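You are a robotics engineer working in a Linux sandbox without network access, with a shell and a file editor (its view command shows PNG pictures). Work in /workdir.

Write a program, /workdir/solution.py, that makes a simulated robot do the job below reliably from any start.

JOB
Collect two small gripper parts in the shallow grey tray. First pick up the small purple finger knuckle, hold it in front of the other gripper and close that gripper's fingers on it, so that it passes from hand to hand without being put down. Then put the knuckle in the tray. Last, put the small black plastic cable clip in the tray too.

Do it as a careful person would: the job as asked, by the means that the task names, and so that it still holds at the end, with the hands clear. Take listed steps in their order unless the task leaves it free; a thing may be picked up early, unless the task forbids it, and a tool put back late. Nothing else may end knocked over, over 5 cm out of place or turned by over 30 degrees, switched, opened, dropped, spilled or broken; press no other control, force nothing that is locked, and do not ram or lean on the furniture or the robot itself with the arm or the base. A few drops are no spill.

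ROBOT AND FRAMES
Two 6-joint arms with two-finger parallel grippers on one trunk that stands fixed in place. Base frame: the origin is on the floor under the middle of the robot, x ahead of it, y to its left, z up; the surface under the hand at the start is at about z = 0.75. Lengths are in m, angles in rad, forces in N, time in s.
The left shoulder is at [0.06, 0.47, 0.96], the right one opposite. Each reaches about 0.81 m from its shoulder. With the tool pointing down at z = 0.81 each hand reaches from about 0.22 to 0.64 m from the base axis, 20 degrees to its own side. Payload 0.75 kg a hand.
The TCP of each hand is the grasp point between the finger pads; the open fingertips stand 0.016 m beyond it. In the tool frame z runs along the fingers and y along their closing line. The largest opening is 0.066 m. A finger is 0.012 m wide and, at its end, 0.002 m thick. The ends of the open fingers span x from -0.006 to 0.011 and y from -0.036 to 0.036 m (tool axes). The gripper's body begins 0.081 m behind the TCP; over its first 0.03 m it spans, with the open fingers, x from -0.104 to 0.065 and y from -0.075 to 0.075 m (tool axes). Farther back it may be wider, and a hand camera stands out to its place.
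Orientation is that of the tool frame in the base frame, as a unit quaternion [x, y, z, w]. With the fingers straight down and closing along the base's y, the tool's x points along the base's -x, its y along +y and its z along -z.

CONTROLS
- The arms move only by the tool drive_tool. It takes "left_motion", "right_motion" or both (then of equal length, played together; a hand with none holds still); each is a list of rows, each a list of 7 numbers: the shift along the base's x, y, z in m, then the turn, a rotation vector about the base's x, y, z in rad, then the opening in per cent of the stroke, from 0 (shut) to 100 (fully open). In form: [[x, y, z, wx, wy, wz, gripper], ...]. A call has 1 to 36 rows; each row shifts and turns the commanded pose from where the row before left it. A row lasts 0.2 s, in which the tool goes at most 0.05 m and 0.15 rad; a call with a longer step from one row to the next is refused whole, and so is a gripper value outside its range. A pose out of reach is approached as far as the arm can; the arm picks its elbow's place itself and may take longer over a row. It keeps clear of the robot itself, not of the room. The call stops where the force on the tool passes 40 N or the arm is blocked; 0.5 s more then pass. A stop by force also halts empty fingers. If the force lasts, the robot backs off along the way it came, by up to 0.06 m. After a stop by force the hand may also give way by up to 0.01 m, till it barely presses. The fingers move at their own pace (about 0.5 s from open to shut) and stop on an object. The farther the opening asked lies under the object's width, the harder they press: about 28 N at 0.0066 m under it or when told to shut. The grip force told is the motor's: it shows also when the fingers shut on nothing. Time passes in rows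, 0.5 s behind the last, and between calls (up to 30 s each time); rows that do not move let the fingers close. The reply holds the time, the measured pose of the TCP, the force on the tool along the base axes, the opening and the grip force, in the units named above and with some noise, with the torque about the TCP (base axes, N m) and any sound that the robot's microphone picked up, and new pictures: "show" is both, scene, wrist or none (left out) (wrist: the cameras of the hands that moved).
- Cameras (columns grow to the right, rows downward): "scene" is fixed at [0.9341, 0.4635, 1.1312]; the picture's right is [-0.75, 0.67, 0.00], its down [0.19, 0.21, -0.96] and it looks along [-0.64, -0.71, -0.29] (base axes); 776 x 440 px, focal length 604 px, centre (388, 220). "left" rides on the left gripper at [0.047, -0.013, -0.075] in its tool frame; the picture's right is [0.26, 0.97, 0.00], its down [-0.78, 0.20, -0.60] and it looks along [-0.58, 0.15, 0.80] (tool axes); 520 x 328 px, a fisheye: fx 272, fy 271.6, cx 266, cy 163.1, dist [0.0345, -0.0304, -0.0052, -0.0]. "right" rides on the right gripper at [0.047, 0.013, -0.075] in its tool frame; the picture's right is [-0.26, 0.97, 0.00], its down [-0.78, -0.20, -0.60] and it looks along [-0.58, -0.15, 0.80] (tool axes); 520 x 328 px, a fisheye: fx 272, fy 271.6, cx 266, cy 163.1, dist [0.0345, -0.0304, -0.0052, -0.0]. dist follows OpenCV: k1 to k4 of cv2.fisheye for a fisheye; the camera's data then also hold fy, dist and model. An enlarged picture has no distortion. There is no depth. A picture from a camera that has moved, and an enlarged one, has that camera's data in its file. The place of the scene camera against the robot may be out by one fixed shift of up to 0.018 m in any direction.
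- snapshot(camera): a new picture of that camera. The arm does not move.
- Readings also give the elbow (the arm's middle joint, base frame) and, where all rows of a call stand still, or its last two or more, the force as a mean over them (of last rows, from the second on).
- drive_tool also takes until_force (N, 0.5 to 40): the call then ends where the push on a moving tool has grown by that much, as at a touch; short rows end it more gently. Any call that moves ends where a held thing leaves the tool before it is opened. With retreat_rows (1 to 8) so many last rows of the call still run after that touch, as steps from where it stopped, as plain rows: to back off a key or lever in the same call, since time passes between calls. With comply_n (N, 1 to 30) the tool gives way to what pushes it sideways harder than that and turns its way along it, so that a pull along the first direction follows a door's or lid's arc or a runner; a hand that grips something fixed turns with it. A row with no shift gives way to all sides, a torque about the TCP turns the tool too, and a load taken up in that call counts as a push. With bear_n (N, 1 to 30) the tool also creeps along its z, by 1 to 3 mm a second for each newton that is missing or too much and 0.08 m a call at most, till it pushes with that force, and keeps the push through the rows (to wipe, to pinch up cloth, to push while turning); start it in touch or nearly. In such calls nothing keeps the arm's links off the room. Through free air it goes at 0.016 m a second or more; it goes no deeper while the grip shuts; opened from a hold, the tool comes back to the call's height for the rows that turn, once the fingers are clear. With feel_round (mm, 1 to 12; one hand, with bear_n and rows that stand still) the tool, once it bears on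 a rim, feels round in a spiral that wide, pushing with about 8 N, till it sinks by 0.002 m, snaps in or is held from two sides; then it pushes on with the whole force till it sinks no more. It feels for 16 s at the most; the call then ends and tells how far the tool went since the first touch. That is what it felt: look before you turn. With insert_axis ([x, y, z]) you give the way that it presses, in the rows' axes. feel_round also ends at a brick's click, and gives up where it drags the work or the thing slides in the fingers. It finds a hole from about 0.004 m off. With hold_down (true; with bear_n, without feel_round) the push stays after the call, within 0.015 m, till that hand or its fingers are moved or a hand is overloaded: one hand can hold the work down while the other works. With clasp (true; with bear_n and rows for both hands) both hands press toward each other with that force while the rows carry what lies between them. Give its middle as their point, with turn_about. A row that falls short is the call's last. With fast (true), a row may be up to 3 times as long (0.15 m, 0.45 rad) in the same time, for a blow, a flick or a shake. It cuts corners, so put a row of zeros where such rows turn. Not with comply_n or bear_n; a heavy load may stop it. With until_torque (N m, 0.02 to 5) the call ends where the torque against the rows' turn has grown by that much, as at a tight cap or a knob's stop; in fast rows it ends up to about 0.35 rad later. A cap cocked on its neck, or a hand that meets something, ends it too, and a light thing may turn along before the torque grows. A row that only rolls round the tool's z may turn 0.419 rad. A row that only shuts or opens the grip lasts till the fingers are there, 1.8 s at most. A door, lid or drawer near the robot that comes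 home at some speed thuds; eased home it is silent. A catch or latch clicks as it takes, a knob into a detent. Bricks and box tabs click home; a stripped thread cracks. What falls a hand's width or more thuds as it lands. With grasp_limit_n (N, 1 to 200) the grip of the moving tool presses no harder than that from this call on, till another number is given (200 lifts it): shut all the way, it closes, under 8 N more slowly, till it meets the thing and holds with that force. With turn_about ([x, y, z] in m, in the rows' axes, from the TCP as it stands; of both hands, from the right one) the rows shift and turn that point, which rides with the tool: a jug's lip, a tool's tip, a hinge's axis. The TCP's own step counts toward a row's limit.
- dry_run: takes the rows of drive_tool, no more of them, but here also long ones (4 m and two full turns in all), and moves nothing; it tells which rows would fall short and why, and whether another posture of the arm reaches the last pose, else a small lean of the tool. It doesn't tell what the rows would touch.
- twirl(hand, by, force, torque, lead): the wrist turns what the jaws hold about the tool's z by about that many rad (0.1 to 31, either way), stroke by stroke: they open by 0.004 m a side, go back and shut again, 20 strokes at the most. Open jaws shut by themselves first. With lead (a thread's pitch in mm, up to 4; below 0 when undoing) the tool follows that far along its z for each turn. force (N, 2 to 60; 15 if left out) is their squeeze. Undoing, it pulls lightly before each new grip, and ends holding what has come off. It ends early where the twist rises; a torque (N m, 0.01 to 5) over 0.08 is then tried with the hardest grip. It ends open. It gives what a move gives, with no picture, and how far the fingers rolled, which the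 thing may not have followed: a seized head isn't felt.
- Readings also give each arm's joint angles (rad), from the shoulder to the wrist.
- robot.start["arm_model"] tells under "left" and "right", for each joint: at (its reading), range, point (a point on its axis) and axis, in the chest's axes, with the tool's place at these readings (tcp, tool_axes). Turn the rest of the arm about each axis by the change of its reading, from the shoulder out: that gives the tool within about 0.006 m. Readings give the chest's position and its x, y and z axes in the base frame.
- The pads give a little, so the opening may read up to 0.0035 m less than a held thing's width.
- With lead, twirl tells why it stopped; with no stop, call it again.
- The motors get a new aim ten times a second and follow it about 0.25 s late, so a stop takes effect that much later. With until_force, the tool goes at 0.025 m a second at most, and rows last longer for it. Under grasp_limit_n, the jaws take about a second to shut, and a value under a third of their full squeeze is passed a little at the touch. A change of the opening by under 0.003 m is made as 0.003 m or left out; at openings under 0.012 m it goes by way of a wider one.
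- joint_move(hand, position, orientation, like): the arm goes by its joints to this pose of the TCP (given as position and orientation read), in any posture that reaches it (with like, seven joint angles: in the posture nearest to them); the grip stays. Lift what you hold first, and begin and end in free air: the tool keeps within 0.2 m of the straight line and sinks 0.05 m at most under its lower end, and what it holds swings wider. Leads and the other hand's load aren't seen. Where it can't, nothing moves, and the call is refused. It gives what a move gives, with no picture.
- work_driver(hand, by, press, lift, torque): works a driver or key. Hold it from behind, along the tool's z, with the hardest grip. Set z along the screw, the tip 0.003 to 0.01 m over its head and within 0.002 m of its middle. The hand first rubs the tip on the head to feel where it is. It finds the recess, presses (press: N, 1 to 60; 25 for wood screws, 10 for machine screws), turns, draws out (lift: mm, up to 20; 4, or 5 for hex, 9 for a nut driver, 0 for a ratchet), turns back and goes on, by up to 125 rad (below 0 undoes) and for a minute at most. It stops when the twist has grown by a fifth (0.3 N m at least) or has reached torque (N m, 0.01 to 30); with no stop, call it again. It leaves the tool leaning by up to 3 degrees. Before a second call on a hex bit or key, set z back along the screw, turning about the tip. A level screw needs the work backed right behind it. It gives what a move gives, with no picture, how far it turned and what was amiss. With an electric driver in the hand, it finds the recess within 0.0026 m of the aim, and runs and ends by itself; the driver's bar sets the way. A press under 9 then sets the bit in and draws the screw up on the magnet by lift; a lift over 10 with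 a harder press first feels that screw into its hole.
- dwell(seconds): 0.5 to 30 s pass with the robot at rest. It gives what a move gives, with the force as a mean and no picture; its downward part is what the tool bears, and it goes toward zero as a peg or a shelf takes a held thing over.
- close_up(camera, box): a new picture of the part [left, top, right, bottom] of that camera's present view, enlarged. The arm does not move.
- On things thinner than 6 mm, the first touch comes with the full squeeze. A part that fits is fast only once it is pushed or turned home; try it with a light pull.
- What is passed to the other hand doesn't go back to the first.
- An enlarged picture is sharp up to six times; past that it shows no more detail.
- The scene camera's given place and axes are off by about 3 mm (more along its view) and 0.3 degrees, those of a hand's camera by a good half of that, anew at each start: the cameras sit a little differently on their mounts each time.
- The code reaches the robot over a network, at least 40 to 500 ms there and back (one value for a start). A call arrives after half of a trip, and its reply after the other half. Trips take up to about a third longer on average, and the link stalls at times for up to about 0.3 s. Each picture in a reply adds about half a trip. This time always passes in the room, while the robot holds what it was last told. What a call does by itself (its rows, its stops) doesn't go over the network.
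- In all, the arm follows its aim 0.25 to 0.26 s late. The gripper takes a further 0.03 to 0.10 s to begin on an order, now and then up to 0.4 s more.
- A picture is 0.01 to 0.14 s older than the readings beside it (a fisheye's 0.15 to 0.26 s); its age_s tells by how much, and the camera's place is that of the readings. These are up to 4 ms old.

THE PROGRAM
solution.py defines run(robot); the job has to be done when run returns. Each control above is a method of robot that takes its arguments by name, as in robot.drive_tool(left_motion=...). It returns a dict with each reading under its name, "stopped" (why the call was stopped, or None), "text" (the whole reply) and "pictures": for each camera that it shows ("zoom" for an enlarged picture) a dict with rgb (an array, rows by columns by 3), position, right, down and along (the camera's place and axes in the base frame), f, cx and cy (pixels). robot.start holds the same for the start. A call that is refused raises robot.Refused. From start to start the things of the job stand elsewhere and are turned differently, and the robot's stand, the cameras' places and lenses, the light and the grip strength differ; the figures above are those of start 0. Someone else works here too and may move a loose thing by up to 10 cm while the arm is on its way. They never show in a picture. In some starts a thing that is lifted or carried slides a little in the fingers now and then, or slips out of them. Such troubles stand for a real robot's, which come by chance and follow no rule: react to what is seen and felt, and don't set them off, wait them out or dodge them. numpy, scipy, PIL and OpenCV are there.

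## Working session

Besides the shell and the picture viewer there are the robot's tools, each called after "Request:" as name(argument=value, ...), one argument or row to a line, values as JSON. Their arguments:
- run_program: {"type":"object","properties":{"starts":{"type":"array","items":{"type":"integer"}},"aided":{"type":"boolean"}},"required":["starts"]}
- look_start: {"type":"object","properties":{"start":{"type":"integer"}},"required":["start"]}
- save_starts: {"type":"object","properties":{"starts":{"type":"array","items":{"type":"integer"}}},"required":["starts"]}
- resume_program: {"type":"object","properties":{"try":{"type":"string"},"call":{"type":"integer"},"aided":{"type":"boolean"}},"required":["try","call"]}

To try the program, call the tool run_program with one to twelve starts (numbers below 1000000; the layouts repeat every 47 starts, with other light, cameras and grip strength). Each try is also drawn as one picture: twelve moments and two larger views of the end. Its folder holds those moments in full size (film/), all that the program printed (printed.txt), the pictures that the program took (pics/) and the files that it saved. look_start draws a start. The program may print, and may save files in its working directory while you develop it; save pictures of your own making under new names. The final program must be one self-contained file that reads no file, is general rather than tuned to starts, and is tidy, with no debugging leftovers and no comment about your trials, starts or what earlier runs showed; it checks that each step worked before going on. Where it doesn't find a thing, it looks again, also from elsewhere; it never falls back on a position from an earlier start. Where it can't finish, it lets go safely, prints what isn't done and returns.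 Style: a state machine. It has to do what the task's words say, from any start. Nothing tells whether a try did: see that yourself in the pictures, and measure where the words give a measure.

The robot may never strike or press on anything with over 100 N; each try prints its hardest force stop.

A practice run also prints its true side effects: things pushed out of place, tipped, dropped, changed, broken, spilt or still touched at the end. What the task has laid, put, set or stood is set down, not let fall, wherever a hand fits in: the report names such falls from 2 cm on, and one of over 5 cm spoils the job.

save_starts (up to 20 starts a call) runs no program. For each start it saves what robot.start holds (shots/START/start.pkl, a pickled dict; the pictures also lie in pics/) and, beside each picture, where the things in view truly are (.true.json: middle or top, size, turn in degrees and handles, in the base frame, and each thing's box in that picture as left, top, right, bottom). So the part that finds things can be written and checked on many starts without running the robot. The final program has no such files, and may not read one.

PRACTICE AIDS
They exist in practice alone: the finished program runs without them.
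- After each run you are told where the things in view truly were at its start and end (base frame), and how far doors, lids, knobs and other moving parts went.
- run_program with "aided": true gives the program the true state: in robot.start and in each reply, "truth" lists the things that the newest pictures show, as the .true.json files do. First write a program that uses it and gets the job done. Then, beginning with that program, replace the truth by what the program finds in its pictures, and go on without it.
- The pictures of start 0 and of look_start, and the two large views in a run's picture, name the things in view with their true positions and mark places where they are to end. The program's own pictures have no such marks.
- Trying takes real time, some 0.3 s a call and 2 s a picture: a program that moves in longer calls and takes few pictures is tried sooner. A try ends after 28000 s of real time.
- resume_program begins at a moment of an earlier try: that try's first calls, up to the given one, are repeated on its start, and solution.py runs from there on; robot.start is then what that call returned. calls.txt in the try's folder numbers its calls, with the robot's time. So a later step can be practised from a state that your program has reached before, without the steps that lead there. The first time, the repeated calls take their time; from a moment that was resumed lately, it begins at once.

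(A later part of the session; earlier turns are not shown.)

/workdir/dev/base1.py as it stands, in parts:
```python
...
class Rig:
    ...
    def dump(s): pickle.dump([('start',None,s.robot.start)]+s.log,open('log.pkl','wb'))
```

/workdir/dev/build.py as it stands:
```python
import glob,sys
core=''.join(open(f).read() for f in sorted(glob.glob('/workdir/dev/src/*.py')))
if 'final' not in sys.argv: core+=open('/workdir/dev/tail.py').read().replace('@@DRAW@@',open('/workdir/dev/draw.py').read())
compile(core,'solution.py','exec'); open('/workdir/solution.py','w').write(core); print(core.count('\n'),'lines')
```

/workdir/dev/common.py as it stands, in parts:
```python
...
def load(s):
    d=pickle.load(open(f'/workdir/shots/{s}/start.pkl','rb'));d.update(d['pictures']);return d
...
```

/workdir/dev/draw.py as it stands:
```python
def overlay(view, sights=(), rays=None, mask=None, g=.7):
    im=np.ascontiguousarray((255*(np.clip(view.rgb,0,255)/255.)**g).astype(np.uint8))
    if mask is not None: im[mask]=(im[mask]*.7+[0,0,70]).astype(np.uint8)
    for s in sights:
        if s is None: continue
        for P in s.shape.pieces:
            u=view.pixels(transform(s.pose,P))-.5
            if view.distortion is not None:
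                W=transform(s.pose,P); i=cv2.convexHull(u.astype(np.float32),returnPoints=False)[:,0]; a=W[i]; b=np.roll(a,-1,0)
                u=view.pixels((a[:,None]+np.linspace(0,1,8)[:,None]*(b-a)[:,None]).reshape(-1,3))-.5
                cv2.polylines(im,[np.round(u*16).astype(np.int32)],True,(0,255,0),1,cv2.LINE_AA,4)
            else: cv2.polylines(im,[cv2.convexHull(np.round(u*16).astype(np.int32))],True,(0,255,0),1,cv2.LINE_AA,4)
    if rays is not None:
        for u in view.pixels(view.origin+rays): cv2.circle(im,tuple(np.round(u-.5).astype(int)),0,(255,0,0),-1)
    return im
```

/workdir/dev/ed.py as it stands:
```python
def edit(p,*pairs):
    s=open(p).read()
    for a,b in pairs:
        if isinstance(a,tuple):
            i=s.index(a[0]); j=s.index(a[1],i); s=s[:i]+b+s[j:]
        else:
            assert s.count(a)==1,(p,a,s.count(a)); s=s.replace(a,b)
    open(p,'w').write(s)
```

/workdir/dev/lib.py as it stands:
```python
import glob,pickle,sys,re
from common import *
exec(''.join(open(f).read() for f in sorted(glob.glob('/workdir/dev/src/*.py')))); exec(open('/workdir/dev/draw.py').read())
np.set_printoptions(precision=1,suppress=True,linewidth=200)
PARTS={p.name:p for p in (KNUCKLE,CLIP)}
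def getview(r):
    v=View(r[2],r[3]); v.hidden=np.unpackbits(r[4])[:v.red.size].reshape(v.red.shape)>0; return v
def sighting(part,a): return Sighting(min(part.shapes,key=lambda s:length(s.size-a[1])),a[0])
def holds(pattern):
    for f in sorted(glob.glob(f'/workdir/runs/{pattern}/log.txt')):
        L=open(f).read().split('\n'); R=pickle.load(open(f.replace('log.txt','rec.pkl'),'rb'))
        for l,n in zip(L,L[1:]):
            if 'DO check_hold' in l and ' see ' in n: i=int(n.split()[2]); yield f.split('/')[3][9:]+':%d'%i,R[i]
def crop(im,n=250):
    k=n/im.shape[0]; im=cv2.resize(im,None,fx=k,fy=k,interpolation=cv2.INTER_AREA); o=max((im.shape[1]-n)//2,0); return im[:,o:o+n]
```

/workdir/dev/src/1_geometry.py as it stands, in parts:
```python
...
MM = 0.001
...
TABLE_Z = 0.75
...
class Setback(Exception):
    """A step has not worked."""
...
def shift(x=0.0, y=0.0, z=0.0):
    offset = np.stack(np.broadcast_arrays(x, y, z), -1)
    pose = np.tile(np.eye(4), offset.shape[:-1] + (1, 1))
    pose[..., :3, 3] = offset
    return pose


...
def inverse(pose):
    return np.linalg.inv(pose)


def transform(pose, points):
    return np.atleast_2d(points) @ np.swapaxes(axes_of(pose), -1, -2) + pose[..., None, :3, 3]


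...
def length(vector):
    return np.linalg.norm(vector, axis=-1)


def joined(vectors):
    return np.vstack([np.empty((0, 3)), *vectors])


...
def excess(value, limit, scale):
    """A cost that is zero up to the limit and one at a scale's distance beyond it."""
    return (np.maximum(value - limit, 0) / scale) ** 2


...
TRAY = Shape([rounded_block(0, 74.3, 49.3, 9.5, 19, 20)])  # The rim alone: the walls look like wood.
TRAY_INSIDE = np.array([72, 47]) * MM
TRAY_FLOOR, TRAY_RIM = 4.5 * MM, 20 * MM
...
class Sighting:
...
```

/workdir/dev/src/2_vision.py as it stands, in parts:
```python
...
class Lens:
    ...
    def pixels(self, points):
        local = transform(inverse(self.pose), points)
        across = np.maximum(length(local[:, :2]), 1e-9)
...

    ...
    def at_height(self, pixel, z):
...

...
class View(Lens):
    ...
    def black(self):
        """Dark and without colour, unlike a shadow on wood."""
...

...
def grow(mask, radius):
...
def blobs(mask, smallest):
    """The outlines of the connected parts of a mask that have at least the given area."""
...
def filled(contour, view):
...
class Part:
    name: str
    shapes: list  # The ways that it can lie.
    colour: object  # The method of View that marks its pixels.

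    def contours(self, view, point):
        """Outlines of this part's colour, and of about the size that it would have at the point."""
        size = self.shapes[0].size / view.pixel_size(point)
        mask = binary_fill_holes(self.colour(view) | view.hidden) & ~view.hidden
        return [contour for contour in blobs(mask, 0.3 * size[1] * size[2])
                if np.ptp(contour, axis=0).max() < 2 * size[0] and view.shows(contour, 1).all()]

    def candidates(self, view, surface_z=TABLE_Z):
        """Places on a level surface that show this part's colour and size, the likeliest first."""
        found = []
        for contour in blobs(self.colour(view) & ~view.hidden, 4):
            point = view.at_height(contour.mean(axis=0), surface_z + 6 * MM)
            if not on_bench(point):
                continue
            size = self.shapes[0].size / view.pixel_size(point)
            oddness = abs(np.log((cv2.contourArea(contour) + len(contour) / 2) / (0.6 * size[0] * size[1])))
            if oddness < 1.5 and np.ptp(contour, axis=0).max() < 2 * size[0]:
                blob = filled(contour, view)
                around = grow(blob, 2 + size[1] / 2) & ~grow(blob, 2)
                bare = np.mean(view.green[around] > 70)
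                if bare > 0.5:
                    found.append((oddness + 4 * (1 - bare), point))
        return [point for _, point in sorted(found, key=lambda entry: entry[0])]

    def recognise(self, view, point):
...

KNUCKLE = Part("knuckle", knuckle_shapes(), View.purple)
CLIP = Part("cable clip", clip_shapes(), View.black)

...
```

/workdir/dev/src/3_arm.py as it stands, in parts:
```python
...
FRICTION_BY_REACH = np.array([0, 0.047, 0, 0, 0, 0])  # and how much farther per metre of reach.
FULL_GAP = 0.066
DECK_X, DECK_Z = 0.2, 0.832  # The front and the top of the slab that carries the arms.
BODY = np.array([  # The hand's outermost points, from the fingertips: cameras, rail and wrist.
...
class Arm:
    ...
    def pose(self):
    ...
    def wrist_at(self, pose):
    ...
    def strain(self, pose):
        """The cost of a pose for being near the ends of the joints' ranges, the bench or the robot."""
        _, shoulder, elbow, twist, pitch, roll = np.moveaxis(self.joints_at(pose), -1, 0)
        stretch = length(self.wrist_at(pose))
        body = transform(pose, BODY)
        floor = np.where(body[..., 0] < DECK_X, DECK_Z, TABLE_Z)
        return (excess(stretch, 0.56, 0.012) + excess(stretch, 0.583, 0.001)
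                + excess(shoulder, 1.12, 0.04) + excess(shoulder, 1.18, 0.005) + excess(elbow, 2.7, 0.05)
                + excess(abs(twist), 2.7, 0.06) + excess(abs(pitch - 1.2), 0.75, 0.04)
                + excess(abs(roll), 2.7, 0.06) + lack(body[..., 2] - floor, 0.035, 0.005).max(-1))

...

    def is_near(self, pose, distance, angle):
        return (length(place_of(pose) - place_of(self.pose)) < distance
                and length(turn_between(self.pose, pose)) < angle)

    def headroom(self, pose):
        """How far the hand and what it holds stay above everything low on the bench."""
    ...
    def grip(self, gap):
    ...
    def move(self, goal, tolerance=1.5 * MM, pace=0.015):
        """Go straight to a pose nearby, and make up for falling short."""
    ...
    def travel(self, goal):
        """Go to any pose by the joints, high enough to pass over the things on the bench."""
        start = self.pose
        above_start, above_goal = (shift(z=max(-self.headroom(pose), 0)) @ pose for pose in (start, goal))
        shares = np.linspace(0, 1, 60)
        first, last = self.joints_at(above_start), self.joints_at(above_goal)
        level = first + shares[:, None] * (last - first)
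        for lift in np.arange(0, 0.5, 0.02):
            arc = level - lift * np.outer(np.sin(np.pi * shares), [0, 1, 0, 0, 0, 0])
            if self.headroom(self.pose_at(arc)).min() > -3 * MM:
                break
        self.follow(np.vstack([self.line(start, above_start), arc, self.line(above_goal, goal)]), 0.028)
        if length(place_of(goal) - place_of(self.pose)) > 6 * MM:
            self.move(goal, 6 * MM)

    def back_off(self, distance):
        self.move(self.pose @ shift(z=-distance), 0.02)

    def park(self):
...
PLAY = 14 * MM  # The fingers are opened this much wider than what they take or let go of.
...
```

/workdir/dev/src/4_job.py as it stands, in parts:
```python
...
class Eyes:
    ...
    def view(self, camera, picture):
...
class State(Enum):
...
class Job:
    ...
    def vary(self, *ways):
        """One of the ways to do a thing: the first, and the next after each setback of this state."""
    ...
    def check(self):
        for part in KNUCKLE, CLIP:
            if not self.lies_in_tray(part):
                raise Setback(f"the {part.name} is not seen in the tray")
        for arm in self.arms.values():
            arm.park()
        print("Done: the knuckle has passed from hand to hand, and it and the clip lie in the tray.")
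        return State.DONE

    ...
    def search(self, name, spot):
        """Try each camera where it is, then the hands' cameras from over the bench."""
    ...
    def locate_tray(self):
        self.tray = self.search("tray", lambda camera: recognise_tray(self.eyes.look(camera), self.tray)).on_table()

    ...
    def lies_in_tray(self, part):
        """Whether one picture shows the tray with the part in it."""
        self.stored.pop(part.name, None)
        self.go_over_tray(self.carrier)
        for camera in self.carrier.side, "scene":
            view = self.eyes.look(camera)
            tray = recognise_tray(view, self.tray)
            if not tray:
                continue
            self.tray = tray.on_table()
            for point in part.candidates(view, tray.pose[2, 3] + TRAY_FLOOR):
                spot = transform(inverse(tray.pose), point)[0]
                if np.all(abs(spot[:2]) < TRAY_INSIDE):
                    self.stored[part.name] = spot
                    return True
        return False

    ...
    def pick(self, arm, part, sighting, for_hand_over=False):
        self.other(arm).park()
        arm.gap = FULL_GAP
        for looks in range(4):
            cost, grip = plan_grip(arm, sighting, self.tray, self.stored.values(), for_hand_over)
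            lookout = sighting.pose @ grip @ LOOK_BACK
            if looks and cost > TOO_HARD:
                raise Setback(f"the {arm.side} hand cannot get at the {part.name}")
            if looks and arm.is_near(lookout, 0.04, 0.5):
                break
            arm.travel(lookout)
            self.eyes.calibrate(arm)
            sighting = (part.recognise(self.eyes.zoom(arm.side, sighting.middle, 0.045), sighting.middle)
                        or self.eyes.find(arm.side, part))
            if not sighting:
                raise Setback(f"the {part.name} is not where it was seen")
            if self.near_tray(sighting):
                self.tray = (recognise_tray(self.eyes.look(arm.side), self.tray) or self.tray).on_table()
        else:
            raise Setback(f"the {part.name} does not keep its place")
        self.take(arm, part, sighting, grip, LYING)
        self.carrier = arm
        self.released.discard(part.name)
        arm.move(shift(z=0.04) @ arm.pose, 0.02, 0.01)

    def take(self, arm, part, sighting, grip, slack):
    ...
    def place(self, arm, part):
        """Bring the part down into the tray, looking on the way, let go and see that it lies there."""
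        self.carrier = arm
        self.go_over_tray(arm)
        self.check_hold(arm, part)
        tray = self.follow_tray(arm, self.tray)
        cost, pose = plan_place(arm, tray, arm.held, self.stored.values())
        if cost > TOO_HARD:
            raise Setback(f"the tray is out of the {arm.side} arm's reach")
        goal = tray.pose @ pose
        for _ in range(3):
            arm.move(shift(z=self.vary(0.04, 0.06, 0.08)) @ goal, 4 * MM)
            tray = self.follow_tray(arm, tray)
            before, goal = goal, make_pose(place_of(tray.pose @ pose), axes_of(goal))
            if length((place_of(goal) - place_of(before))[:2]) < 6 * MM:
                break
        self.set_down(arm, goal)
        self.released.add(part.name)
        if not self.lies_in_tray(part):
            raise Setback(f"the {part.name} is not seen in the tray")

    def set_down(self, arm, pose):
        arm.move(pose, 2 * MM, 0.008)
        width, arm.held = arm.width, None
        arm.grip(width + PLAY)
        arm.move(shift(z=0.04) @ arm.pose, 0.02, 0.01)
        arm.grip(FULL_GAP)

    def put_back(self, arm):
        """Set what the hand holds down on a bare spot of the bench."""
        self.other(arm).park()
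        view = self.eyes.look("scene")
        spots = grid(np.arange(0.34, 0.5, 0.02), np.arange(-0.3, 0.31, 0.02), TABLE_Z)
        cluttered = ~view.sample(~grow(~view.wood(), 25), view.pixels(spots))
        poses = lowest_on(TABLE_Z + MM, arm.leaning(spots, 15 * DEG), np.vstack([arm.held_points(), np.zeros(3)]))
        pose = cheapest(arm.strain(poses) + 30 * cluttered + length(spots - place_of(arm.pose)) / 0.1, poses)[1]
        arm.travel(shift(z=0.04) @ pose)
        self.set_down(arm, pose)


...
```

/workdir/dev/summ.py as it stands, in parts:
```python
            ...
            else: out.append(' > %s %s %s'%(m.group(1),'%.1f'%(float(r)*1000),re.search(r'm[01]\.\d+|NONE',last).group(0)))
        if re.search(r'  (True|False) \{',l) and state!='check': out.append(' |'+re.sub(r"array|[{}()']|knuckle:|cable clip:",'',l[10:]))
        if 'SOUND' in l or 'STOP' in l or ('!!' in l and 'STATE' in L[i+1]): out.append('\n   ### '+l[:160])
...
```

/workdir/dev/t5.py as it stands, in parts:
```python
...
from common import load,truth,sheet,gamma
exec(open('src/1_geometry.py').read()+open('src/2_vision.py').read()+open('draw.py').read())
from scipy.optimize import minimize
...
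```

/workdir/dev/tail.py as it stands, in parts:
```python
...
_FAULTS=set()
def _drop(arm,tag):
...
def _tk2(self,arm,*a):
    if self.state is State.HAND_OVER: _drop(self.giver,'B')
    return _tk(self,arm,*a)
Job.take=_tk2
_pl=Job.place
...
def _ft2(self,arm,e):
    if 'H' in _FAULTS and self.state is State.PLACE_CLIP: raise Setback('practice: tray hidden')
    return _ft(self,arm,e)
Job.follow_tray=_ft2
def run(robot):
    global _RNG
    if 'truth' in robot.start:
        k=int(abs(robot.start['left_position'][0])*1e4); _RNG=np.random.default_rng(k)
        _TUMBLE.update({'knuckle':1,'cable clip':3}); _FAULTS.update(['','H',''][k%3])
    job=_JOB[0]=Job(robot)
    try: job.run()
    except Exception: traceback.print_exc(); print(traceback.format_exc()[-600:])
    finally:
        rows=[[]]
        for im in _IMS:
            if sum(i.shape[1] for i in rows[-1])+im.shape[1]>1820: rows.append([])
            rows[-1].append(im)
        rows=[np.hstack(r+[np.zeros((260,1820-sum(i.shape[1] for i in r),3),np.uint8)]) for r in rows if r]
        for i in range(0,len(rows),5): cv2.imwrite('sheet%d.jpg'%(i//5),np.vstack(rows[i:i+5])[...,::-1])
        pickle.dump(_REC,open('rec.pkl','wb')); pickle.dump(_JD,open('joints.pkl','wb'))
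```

View /workdir/view/a.jpg

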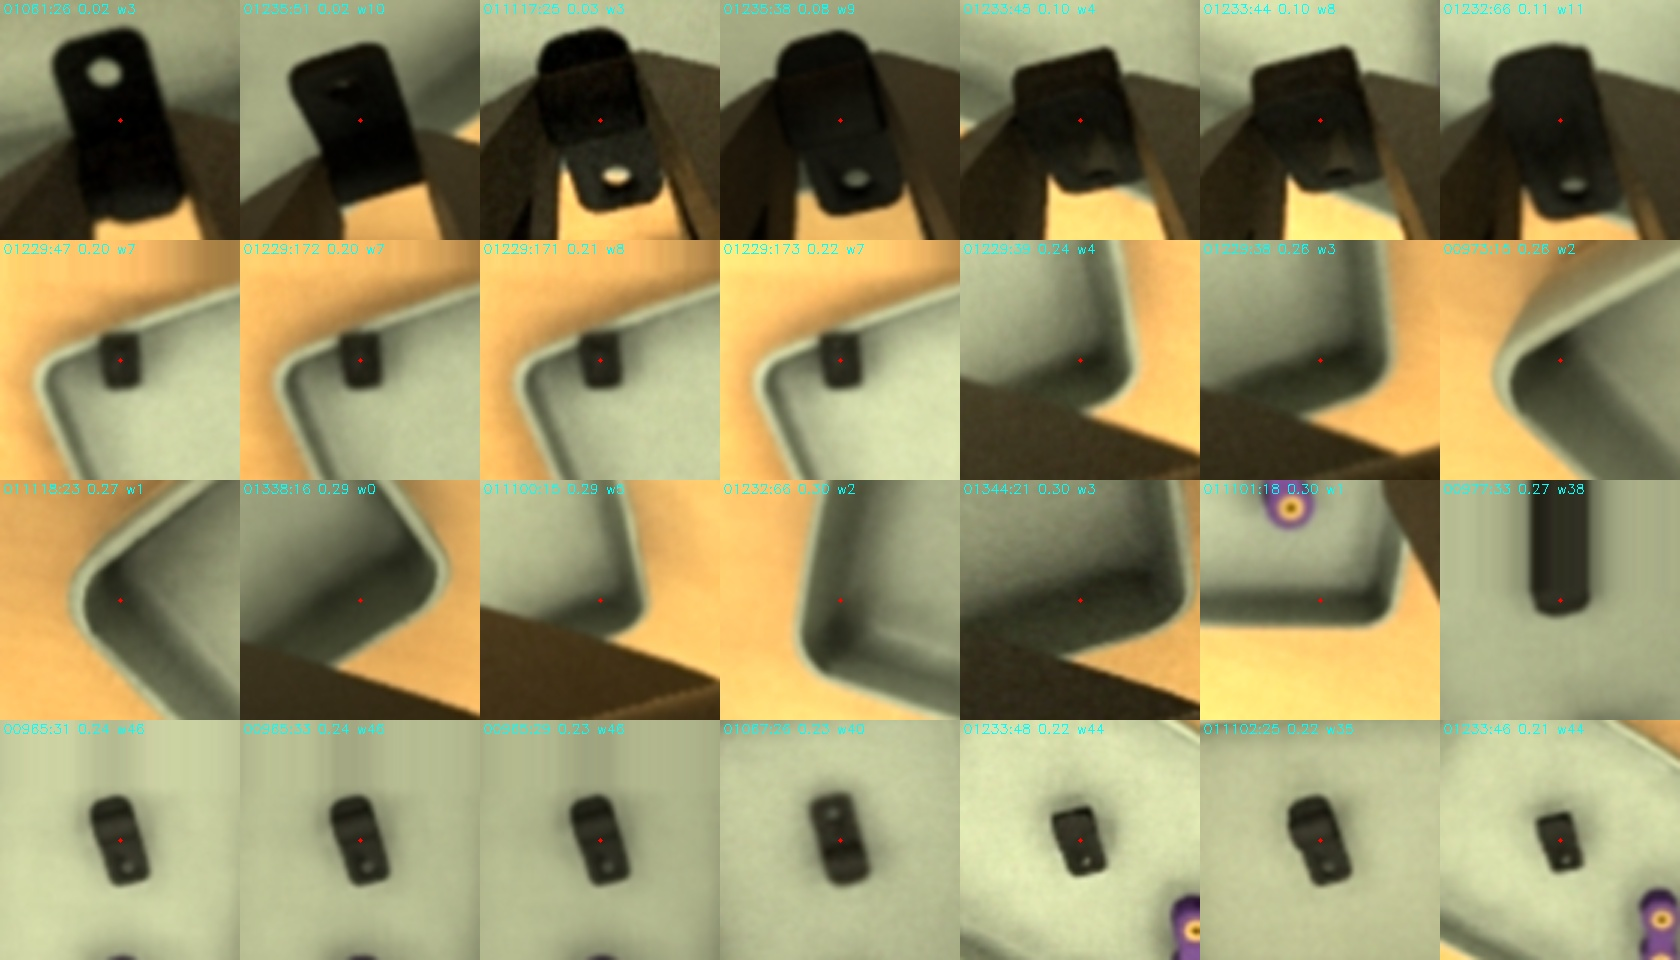

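```bash
cd /workdir/dev && cat > t17.py <<'E'
from lib import *
np.set_printoptions(precision=2)
out=[]
for f in sorted(glob.glob('/workdir/runs/01*/log.txt')+glob.glob('/workdir/runs/009*/log.txt')):
    L=open(f).read().split('\n'); R=pickle.load(open(f.replace('log.txt','rec.pkl'),'rb'))
    for i,r in enumerate(R):
        if r[0]!='recognise_tray' or r[6] is None: continue
        v=getview(r); tray=Sighting(TRAY,r[6])
        if v.distortion is not None and v.hidden.any():
            k=[l for l in L if ' see %d '%i in l][0]; j=L.index(k)
            held=any('DO check_hold' in l for l in L[max(j-8,0):j])
        else: held=False
        for c in blobs(v.black()&~v.hidden,4):
            p=v.at_height(c.mean(0),tray.pose[2,3]+TRAY_FLOOR+6*MM); s=transform(inverse(tray.pose),p)[0]
            if not np.all(abs(s[:2])<TRAY_INSIDE): continue
            if not any(length(p-q)<2e-3 for q in CLIP.candidates(v,tray.pose[2,3]+TRAY_FLOOR)): continue
            b=filled(c,v)
            ring=grow(b,3)&~grow(b,2)&~v.hidden
            g=np.median(v.green[b])
            out.append((f.split('/')[3],i,'scene' if v.distortion is None else 'hand',held,np.min(TRAY_INSIDE-abs(s[:2]))/MM,np.percentile(v.green[ring],25)/g,np.percentile(v.green[ring],40)/g,np.median(v.green[ring])/g))
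pickle.dump(out,open('blobs2.pkl','wb'))
for name,sel in (('inner',lambda x:x[4]>=12 and not x[3]),('edge',lambda x:x[4]<12 and not x[3]),('edge held',lambda x:x[4]<7 and x[3])):
  for cam in('hand','scene'):
    a=np.array([x[4:] for x in out if sel(x) and x[2]==cam])
    if len(a): print(name,cam,len(a)); print(np.round(np.percentile(a,[0,5,50,95,100],axis=0),2))
for x in sorted([x for x in out if x[4]<12],key=lambda x:-x[6])[:22]: print(x[:4],np.round(x[4:],2))
E
python t17.py
```

```text
inner hand 97
[[13.77  1.65  2.46  2.72]
 [19.49  2.78  3.22  3.26]
 [39.59  3.54  3.69  3.76]
 [45.87  3.89  4.07  4.22]
 [46.58  4.13  4.18  4.47]]
inner scene 7
[[22.41  2.81  3.88  4.11]
 [24.49  2.87  3.89  4.13]
 [36.    3.82  4.05  4.33]
 [41.68  4.5   4.55  4.78]
 [41.69  4.51  4.56  4.86]]
edge hand 138
[[0.02 1.09 1.1  1.11]
 [0.28 1.17 1.21 1.26]
 [1.84 1.27 1.34 1.39]
 [5.74 1.45 1.56 1.63]
 [7.81 3.1  3.3  3.49]]
edge scene 1
[[0.77 1.2  1.23 1.25]
 [0.77 1.2  1.23 1.25]
 [0.77 1.2  1.23 1.25]
 [0.77 1.2  1.23 1.25]
 [0.77 1.2  1.23 1.25]]
edge held hand 87
[[ 0.01  1.1   1.11  1.12]
 [ 0.09  1.12  1.14  1.16]
 [ 2.01  1.21  1.26  1.29]
 [ 4.49  1.63  1.77  2.06]
 [ 6.42 19.45 20.77 21.19]]
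('010_start61', 26, 'hand', True) [ 2.85 19.45 20.77 21.19]
('012_start35', 51, 'hand', True) [ 9.5  11.68 13.54 13.79]
('011_start117', 25, 'hand', True) [ 2.98 11.76 11.84 11.96]
('012_start33', 45, 'hand', True) [3.54 8.15 8.91 9.08]
('012_start35', 38, 'hand', True) [8.81 8.25 8.39 8.52]
('012_start33', 44, 'hand', True) [7.73 7.14 8.22 8.29]
('012_start32', 66, 'hand', True) [10.98  6.59  6.91  6.98]
('012_start29', 172, 'hand', False) [7.41 3.07 3.3  3.49]
('012_start29', 171, 'hand', False) [7.55 3.1  3.23 3.4 ]
('012_start29', 47, 'hand', True) [7.38 3.11 3.22 3.34]
('012_start29', 173, 'hand', False) [7.46 2.97 3.12 3.34]
('012_start29', 39, 'hand', True) [4.18 1.65 1.8  1.86]
('012_start29', 38, 'hand', True) [2.93 1.63 1.79 1.87]
('011_start122', 24, 'hand', True) [3.51 1.63 1.73 2.15]
('011_start100', 15, 'hand', True) [5.28 1.62 1.71 1.77]
('012_start29', 47, 'hand', True) [3.92 1.52 1.65 2.13]
('013_start44', 31, 'hand', False) [0.63 1.49 1.61 1.77]
('013_start44', 21, 'hand', True) [2.53 1.54 1.59 1.64]
('013_start44', 32, 'hand', False) [1.05 1.42 1.57 1.64]
('011_start101', 18, 'hand', False) [1.45 1.5  1.57 1.61]
('012_start29', 172, 'hand', False) [2.38 1.48 1.56 1.62]
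('010_start67', 24, 'hand', False) [0.29 1.36 1.56 1.59]
```

```bash
cd /workdir/dev && python - <<'E'
from ed import edit
edit('src/2_vision.py',
('''    colour: object  # The method of View that marks its pixels.
''','''    colour: object  # The method of View that marks its pixels.
    contrast: float  # The tray's floor is at least so many times brighter than the part.
'''),
('''    def candidates(self, view, surface_z=TABLE_Z):
''','''    def candidates(self, view, surface_z=TABLE_Z, contrast=0.0):
'''),
('''                around = grow(blob, 2 + size[1] / 2) & ~grow(blob, 2)
                bare = np.mean(view.green[around] > 70)
                if bare > 0.5:
                    found.append((oddness + 4 * (1 - bare), point))
        return [point for _, point in sorted(found, key=lambda entry: entry[0])]
''','''                fringe, around = (view.green[grow(blob, 2 + width) & ~grow(blob, 2)] for width in (1, size[1] / 2))
                bare = np.mean(around > 70)
                if bare > 0.5 and np.percentile(fringe, 40) >= contrast * np.median(view.green[blob]):
                    found.append((oddness + 4 * (1 - bare), point))
        return [point for _, point in sorted(found, key=lambda entry: entry[0])]

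    def spot_in(self, view, tray):
        """Where the part lies from the tray, or None. A sharp edge tells it from shade in a corner."""
        points = self.candidates(view, tray.pose[2, 3] + TRAY_FLOOR, self.contrast)
        spots = transform(inverse(tray.pose), joined(points))
        return next((spot for spot in spots if np.all(abs(spot[:2]) < TRAY_INSIDE)), None)
'''),
('View.purple)','View.purple, 1.0)'),('View.black)','View.black, 2.1)'))
edit('src/4_job.py',
('''            for point in part.candidates(view, tray.pose[2, 3] + TRAY_FLOOR):
                spot = transform(inverse(tray.pose), point)[0]
                if np.all(abs(spot[:2]) < TRAY_INSIDE):
                    self.stored[part.name] = spot
                    return True
''','''            if (spot := part.spot_in(view, tray)) is not None:
                self.stored[part.name] = spot
                return True
'''),
('''        self.released.discard(part.name)
        arm.move(shift(z=0.04) @ arm.pose, 0.02, 0.01)
''','''        self.released.discard(part.name)
        arm.lift(0.04)
'''),
('''        arm.grip(width + PLAY)
        arm.move(shift(z=0.04) @ arm.pose, 0.02, 0.01)
''','''        arm.grip(width + PLAY)
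        arm.lift(0.04)
'''),
('''            arm.move(shift(z=self.vary(0.04, 0.06, 0.08)) @ goal, 4 * MM)''','''            arm.move(arm.above(goal, self.vary(0.04, 0.06, 0.08)), 4 * MM)'''),
('''        arm.travel(shift(z=0.04) @ pose)''','''        arm.travel(arm.above(pose, 0.04))'''))
edit('src/3_arm.py',
('''FULL_GAP = 0.066
''','''STRETCH = 0.583  # With the wrist farther from the shoulder, friction reads as a great force.
FULL_GAP = 0.066
'''),
('excess(stretch, 0.583, 0.001)','excess(stretch, STRETCH, 0.001)'),
('''    def is_near(self''','''    def drawn_in(self, pose):
        """The pose, moved level toward the shoulder if the arm would be stretched too far."""
        x, y, z = self.wrist_at(pose)
        share = min(np.sqrt(STRETCH ** 2 - z ** 2) / np.hypot(x, y) - 1, 0)
        return shift(share * x, share * y) @ pose

    def above(self, pose, height):
        return self.drawn_in(shift(z=height) @ pose) if height > 0 else pose

    def is_near(self'''),
('''(shift(z=max(-self.headroom(pose), 0)) @ pose for pose in (start, goal))''','''(self.above(pose, -self.headroom(pose)) for pose in (start, goal))'''),
('''    def back_off(self, distance):
        self.move(self.pose @ shift(z=-distance), 0.02)
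''','''    def lift(self, height):
        self.move(self.above(self.pose, height), 0.02, 0.01)

    def back_off(self, distance):
        self.move(self.drawn_in(self.pose @ shift(z=-distance)), 0.02)
'''))
E
cat > t19.py <<'E'
from lib import *
from collections import Counter
C=Counter(); kc=[]
for f in sorted(glob.glob('/workdir/runs/01*/log.txt')+glob.glob('/workdir/runs/009*/log.txt')):
    L=open(f).read().split('\n'); R=pickle.load(open(f.replace('log.txt','rec.pkl'),'rb'))
    for j,l in enumerate(L):
        if re.search(r'  (True|False) \{',l):
            k=[x for x in L[:j] if 'DO lies_in_tray' in x][-1]; part=PARTS[k.split('lies_in_tray ')[1]]
            i=int(L[j-1].split()[2]) if ' see ' in L[j-1] else None
            if i is None or R[i][6] is None: continue
            v=getview(R[i]); t=Sighting(TRAY,R[i][6]); s=part.spot_in(v,t); old='True' in l
            C[part.name,old,s is not None]+=1
            if old!=(s is not None): print(f.split('/')[3],i,part.name,old,s)
            if part is KNUCKLE and old:
                kc.append(max(c for c in np.arange(0,4,.1) if any(np.all(abs(transform(inverse(t.pose),p)[0,:2])<TRAY_INSIDE) for p in part.candidates(v,t.pose[2,3]+TRAY_FLOOR,c))) if len(kc)<40 else 9)
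print(C, np.round(sorted(kc)[:40],1))
E
python t19.py
```

```text
013_start38 26 cable clip True None
013_start38 28 cable clip True None
013_start41 31 cable clip True None
013_start41 35 cable clip True None
013_start41 37 cable clip True None
013_start44 31 cable clip True None
013_start44 33 cable clip True None
Counter({('knuckle', True, True): 71, ('cable clip', True, True): 62, ('cable clip', True, False): 7, ('knuckle', False, False): 4, ('cable clip', False, False): 1}) [1.1 1.1 1.2 1.3 1.3 1.3 1.3 1.4 1.4 1.4 1.4 1.4 1.4 1.6 1.6 1.7 1.7 1.7 1.7 1.8 1.8 1.8 1.8 1.8 1.8 1.8 1.9 1.9 1.9 1.9 1.9 1.9 1.9 1.9 1.9 1.9 2.  2.  2.3 3.9]
```

```bash
cd /workdir/dev && python - <<'E'
from ed import edit
edit('src/2_vision.py',
('''    contrast: float  # The tray's floor is at least so many times brighter than the part.
''','''    contrast: float = 0.0  # The tray's floor is at least so many times brighter than the part.
'''),('View.purple, 1.0)','View.purple)'))
edit('tail.py',
('''    if 'H' in _FAULTS and self.state is State.PLACE_CLIP: raise Setback('practice: tray hidden')
''','''    if 'H' in _FAULTS and self.state is State.PLACE_CLIP: raise Setback('practice: tray hidden')
    if 'I' in _FAULTS and self.state is State.PLACE_KNUCKLE: raise Setback('practice: tray hidden')
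'''),
('''    if self.state is State.HAND_OVER: _drop(self.giver,'B')
''','''    if self.state is State.HAND_OVER: _drop(self.giver,'B')
    if self.state is State.HAND_OVER and 'J' in _FAULTS and self.failures<4: raise Setback('practice: not seen')
'''),
('''        _TUMBLE.update({'knuckle':1,'cable clip':3}); _FAULTS.update(['','H',''][k%3])
''','''        _FAULTS.update(['JH','I'][k%2]); print('practice faults',_FAULTS)
'''))
E
python build.py; for s in 31 34 39 46; do python -c "
import pickle
d=pickle.load(open('/workdir/shots/$s/start.pkl','rb')); print($s,int(abs(d['left_position'][0])*1e4)%2)"; done
```

```text
1400 lines
31 0
34 1
39 1
46 0
```

Request:
run_program(
  starts=[31,34,46],
  aided=true,
)

```text
start 31: the program ran to its end; ended at 238 s after 140 calls; force stops 0; side effects: none; picture: runs/014_start31/film.png
truly, at the start (base frame, m): small purple finger knuckle middle [0.339, 0.112, 0.756], turned 55.0 degrees; parts tray middle [0.513, -0.059, 0.76], turned 17.0 degrees; black cable clip middle [0.298, -0.128, 0.755], turned 179.0 degrees; boom signal wire middle [0.535, -0.433, 0.98]; large stepper motor shaft middle [0.296, -0.233, 0.809], turned to 0.0 degrees (shut 0.0, open 360.0); boom servo wire middle [0.547, -0.438, 0.966]; large stepper motor middle [0.295, -0.229, 0.775], turned 110.0 degrees; yellow motor strap middle [0.348, -0.238, 0.752], turned 63.0 degrees; boom video cable middle [0.581, -0.444, 0.98]; camera head middle [0.643, -0.364, 1.034], turned to 0.0 degrees (shut 0.0, open 40.0); brown prototype board middle [0.35, -0.162, 0.752], turned 59.0 degrees; camera head lead middle [0.626, -0.412, 1.01]; lens focus ring middle [0.672, -0.327, 1.041], turned to 0.0 degrees (shut 0.0, open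 120.0); boom forearm middle [0.517, -0.508, 1.056], turned to 0.0 degrees (shut 0.0, open 25.0); boom turntable middle [0.557, -0.449, 0.852], turned to -0.0 degrees (shut 0.0, open 20.0); boom upper link middle [0.512, -0.539, 0.987], turned to -0.0 degrees (shut 0.0, open 20.0)
truly, at the end (base frame, m): small purple finger knuckle middle [0.542, -0.041, 0.76], turned -149.0 degrees; parts tray middle [0.514, -0.058, 0.76], turned 17.0 degrees; black cable clip middle [0.483, -0.162, 0.755], turned -140.0 degrees; large stepper motor shaft middle [0.296, -0.233, 0.809], turned to 0.0 degrees (shut 0.0, open 360.0); large stepper motor middle [0.295, -0.229, 0.775], turned 110.0 degrees; boom signal wire middle [0.535, -0.433, 0.98]; yellow motor strap middle [0.348, -0.238, 0.752], turned 63.0 degrees; boom servo wire middle [0.547, -0.438, 0.966]; boom forearm middle [0.517, -0.508, 1.056], turned to 0.0 degrees (shut 0.0, open 25.0); boom upper link middle [0.512, -0.539, 0.987], turned to -0.0 degrees (shut 0.0, open 20.0); brown prototype board middle [0.35, -0.162, 0.752], turned 59.0 degrees; boom video cable middle [0.581, -0.444, 0.98]; boom turntable middle [0.557, -0.449, 0.852], turned to -0.0 degrees (shut 0.0, open 20.0); camera head middle [0.643, -0.364, 1.034], turned to 0.0 degrees (shut 0.0, open 40.0); black base cable middle [0.548, -0.535, 0.781]; grey motor cable middle [0.569, -0.546, 0.816]
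truly, parts that move: large stepper motor shaft turns from 0 (shut) to 360 (open) degrees: 0 at the start, 0 to 0 on the way, 0 at the end; camera head turns from 0 (shut) to 40 (open) degrees: 0 at the start, 0 to 0 on the way, 0 at the end; lens focus ring turns from 0 (shut) to 120 (open) degrees: 0 at the start, 0 to 0 on the way, 0 at the end; boom forearm turns from 0 (shut) to 25 (open) degrees: 0 at the start, 0 to 0 on the way, 0 at the end; boom turntable turns from 0 (shut) to 20 (open) degrees: -0 at the start, -0 to -0 on the way, -0 at the end; boom upper link turns from 0 (shut) to 20 (open) degrees: -0 at the start, -0 to -0 on the way, -0 at the end; press ram slides from 0 (shut) to 34 (open) mm: 0 at the start, 0 to 0 on the way, 0 at the end; press lever turns from 0 (shut) to 125 (open) degrees: -0 at the start, -0 to -0 on the way, -0 at the end
practice faults {'H', 'J'}
hand_over: practice: not seen
hand_over: practice: not seen
hand_over: practice: not seen
hand_over: the knuckle sits badly for the other hand, and is taken anew
place_clip: practice: tray hidden
place_clip: practice: tray hidden
place_clip: practice: tray hidden
place_clip: practice: tray hidden
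place_clip: practice: tray hidden
place_clip: practice: tray hidden
place_clip: practice: tray hidden
Not done: putting the cable clip in the tray

start 34: the program ran to its end; ended at 114 s after 68 calls; force stops 0; side effects: none; picture: runs/014_start34/film.png
truly, at the start (base frame, m): small purple finger knuckle middle [0.325, 0.09, 0.756], turned -8.0 degrees; parts tray middle [0.511, 0.075, 0.76], turned -52.0 degrees; black cable clip middle [0.304, 0.015, 0.755], turned -5.0 degrees; large stepper motor shaft middle [0.296, -0.183, 0.809], turned to 0.0 degrees (shut 0.0, open 360.0); brown prototype board middle [0.35, -0.112, 0.752], turned 59.0 degrees; large stepper motor middle [0.295, -0.179, 0.775], turned 110.0 degrees; yellow motor strap middle [0.348, -0.188, 0.752], turned 63.0 degrees; boom signal wire middle [0.535, -0.383, 0.98]; boom servo wire middle [0.547, -0.388, 0.966]; camera head middle [0.643, -0.314, 1.034], turned to 0.0 degrees (shut 0.0, open 40.0); boom video cable middle [0.581, -0.394, 0.98]; camera head lead middle [0.626, -0.362, 1.01]; boom turntable middle [0.557, -0.399, 0.852], turned to -0.0 degrees (shut 0.0, open 20.0); boom forearm middle [0.517, -0.458, 1.056], turned to 0.0 degrees (shut 0.0, open 25.0); press ram middle [0.69, 0.44, 0.903], slid to 0.0 (shut 0.0, open 0.034); boom upper link middle [0.512, -0.489, 0.987], turned to -0.0 degrees (shut 0.0, open 20.0)
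truly, at the end (base frame, m): small purple finger knuckle middle [0.488, 0.185, 0.756], turned 148.0 degrees; parts tray middle [0.511, 0.075, 0.76], turned -52.0 degrees; black cable clip middle [0.304, 0.015, 0.755], turned -5.0 degrees; boom signal wire middle [0.535, -0.383, 0.98]; large stepper motor shaft middle [0.296, -0.183, 0.809], turned to 0.0 degrees (shut 0.0, open 360.0); boom servo wire middle [0.547, -0.388, 0.966]; boom forearm middle [0.517, -0.458, 1.056], turned to 0.0 degrees (shut 0.0, open 25.0); boom upper link middle [0.512, -0.489, 0.987], turned to -0.0 degrees (shut 0.0, open 20.0); large stepper motor middle [0.295, -0.179, 0.775], turned 110.0 degrees; boom video cable middle [0.581, -0.394, 0.98]; yellow motor strap middle [0.348, -0.188, 0.752], turned 63.0 degrees; boom turntable middle [0.557, -0.399, 0.852], turned to -0.0 degrees (shut 0.0, open 20.0); camera head lead middle [0.626, -0.362, 1.01]; brown prototype board middle [0.35, -0.112, 0.752], turned 59.0 degrees; camera head middle [0.643, -0.314, 1.034], turned to 0.0 degrees (shut 0.0, open 40.0); grey motor cable middle [0.569, -0.496, 0.816]
truly, parts that move: large stepper motor shaft turns from 0 (shut) to 360 (open) degrees: 0 at the start, 0 to 0 on the way, 0 at the end; camera head turns from 0 (shut) to 40 (open) degrees: 0 at the start, 0 to 0 on the way, 0 at the end; boom turntable turns from 0 (shut) to 20 (open) degrees: -0 at the start, -0 to -0 on the way, -0 at the end; boom forearm turns from 0 (shut) to 25 (open) degrees: 0 at the start, 0 to 0 on the way, 0 at the end; press ram slides from 0 (shut) to 34 (open) mm: 0 at the start, 0 to 0 on the way, 0 at the end; boom upper link turns from 0 (shut) to 20 (open) degrees: -0 at the start, -0 to -0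 on the way, -0 at the end; press lever turns from 0 (shut) to 125 (open) degrees: -0 at the start, -0 to -0 on the way, -0 at the end
practice faults {'I'}
place_knuckle: practice: tray hidden
place_knuckle: practice: tray hidden
place_knuckle: practice: tray hidden
place_knuckle: practice: tray hidden
place_knuckle: practice: tray hidden
place_knuckle: practice: tray hidden
place_knuckle: practice: tray hidden
Not done: putting the knuckle in the tray; putting the cable clip in the tray

start 46: the program ran to its end; ended at 224 s after 134 calls; force stops 0; side effects: none; picture: runs/014_start46/film.png
truly, at the start (base frame, m): small purple finger knuckle middle [0.409, 0.189, 0.756], turned 116.0 degrees; parts tray middle [0.547, 0.001, 0.76], turned 156.0 degrees; black cable clip middle [0.26, -0.038, 0.755], turned -144.0 degrees; large stepper motor shaft middle [0.296, -0.183, 0.809], turned to 0.0 degrees (shut 0.0, open 360.0); large stepper motor middle [0.295, -0.179, 0.775], turned 110.0 degrees; brown prototype board middle [0.35, -0.112, 0.752], turned 59.0 degrees; yellow motor strap middle [0.348, -0.188, 0.752], turned 63.0 degrees; press lever middle [0.616, 0.48, 1.031], turned to -0.0 degrees (shut 0.0, open 125.0); boom signal wire middle [0.535, -0.383, 0.98]; boom servo wire middle [0.547, -0.388, 0.966]; press ram middle [0.69, 0.44, 0.903], slid to 0.0 (shut 0.0, open 0.034); camera head middle [0.643, -0.314, 1.034], turned to 0.0 degrees (shut 0.0, open 40.0); boom video cable middle [0.581, -0.394, 0.98]; lens focus ring middle [0.672, -0.277, 1.041], turned to 0.0 degrees (shut 0.0, open 120.0); boom turntable middle [0.557, -0.399, 0.852], turned to -0.0 degrees (shut 0.0, open 20.0); camera head lead middle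 [0.626, -0.362, 1.01]
truly, at the end (base frame, m): small purple finger knuckle middle [0.585, -0.008, 0.76], turned 62.0 degrees; parts tray middle [0.547, 0.001, 0.76], turned 156.0 degrees; black cable clip middle [0.469, -0.161, 0.755], turned -152.0 degrees; large stepper motor shaft middle [0.296, -0.183, 0.809], turned to 0.0 degrees (shut 0.0, open 360.0); boom signal wire middle [0.535, -0.383, 0.98]; boom servo wire middle [0.547, -0.388, 0.966]; boom forearm middle [0.517, -0.458, 1.056], turned to 0.0 degrees (shut 0.0, open 25.0); large stepper motor middle [0.295, -0.179, 0.775], turned 110.0 degrees; boom upper link middle [0.512, -0.489, 0.987], turned to -0.0 degrees (shut 0.0, open 20.0); yellow motor strap middle [0.348, -0.188, 0.752], turned 63.0 degrees; boom video cable middle [0.581, -0.394, 0.98]; boom turntable middle [0.557, -0.399, 0.852], turned to -0.0 degrees (shut 0.0, open 20.0); camera head lead middle [0.626, -0.362, 1.01]; brown prototype board middle [0.35, -0.112, 0.752], turned 59.0 degrees; camera head middle [0.643, -0.314, 1.034], turned to 0.0 degrees (shut 0.0, open 40.0); press lever middle [0.616, 0.48, 1.031], turned to -0.0 degrees (shut 0.0, open 125.0)
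truly, parts that move: large stepper motor shaft turns from 0 (shut) to 360 (open) degrees: 0 at the start, 0 to 0 on the way, 0 at the end; press lever turns from 0 (shut) to 125 (open) degrees: -0 at the start, -0 to -0 on the way, -0 at the end; press ram slides from 0 (shut) to 34 (open) mm: 0 at the start, 0 to 0 on the way, 0 at the end; camera head turns from 0 (shut) to 40 (open) degrees: 0 at the start, 0 to 0 on the way, 0 at the end; lens focus ring turns from 0 (shut) to 120 (open) degrees: 0 at the start, 0 to 0 on the way, 0 at the end; boom turntable turns from 0 (shut) to 20 (open) degrees: -0 at the start, -0 to -0 on the way, -0 at the end; boom forearm turns from 0 (shut) to 25 (open) degrees: 0 at the start, 0 to 0 on the way, 0 at the end; boom upper link turns from 0 (shut) to 20 (open) degrees: -0 at the start, -0 to -0 on the way, -0 at the end
practice faults {'J', 'H'}
hand_over: practice: not seen
hand_over: practice: not seen
hand_over: practice: not seen
hand_over: the knuckle sits badly for the other hand, and is taken anew
place_clip: practice: tray hidden
place_clip: practice: tray hidden
place_clip: practice: tray hidden
place_clip: practice: tray hidden
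place_clip: practice: tray hidden
place_clip: practice: tray hidden
place_clip: practice: tray hidden
Not done: putting the cable clip in the tray
```

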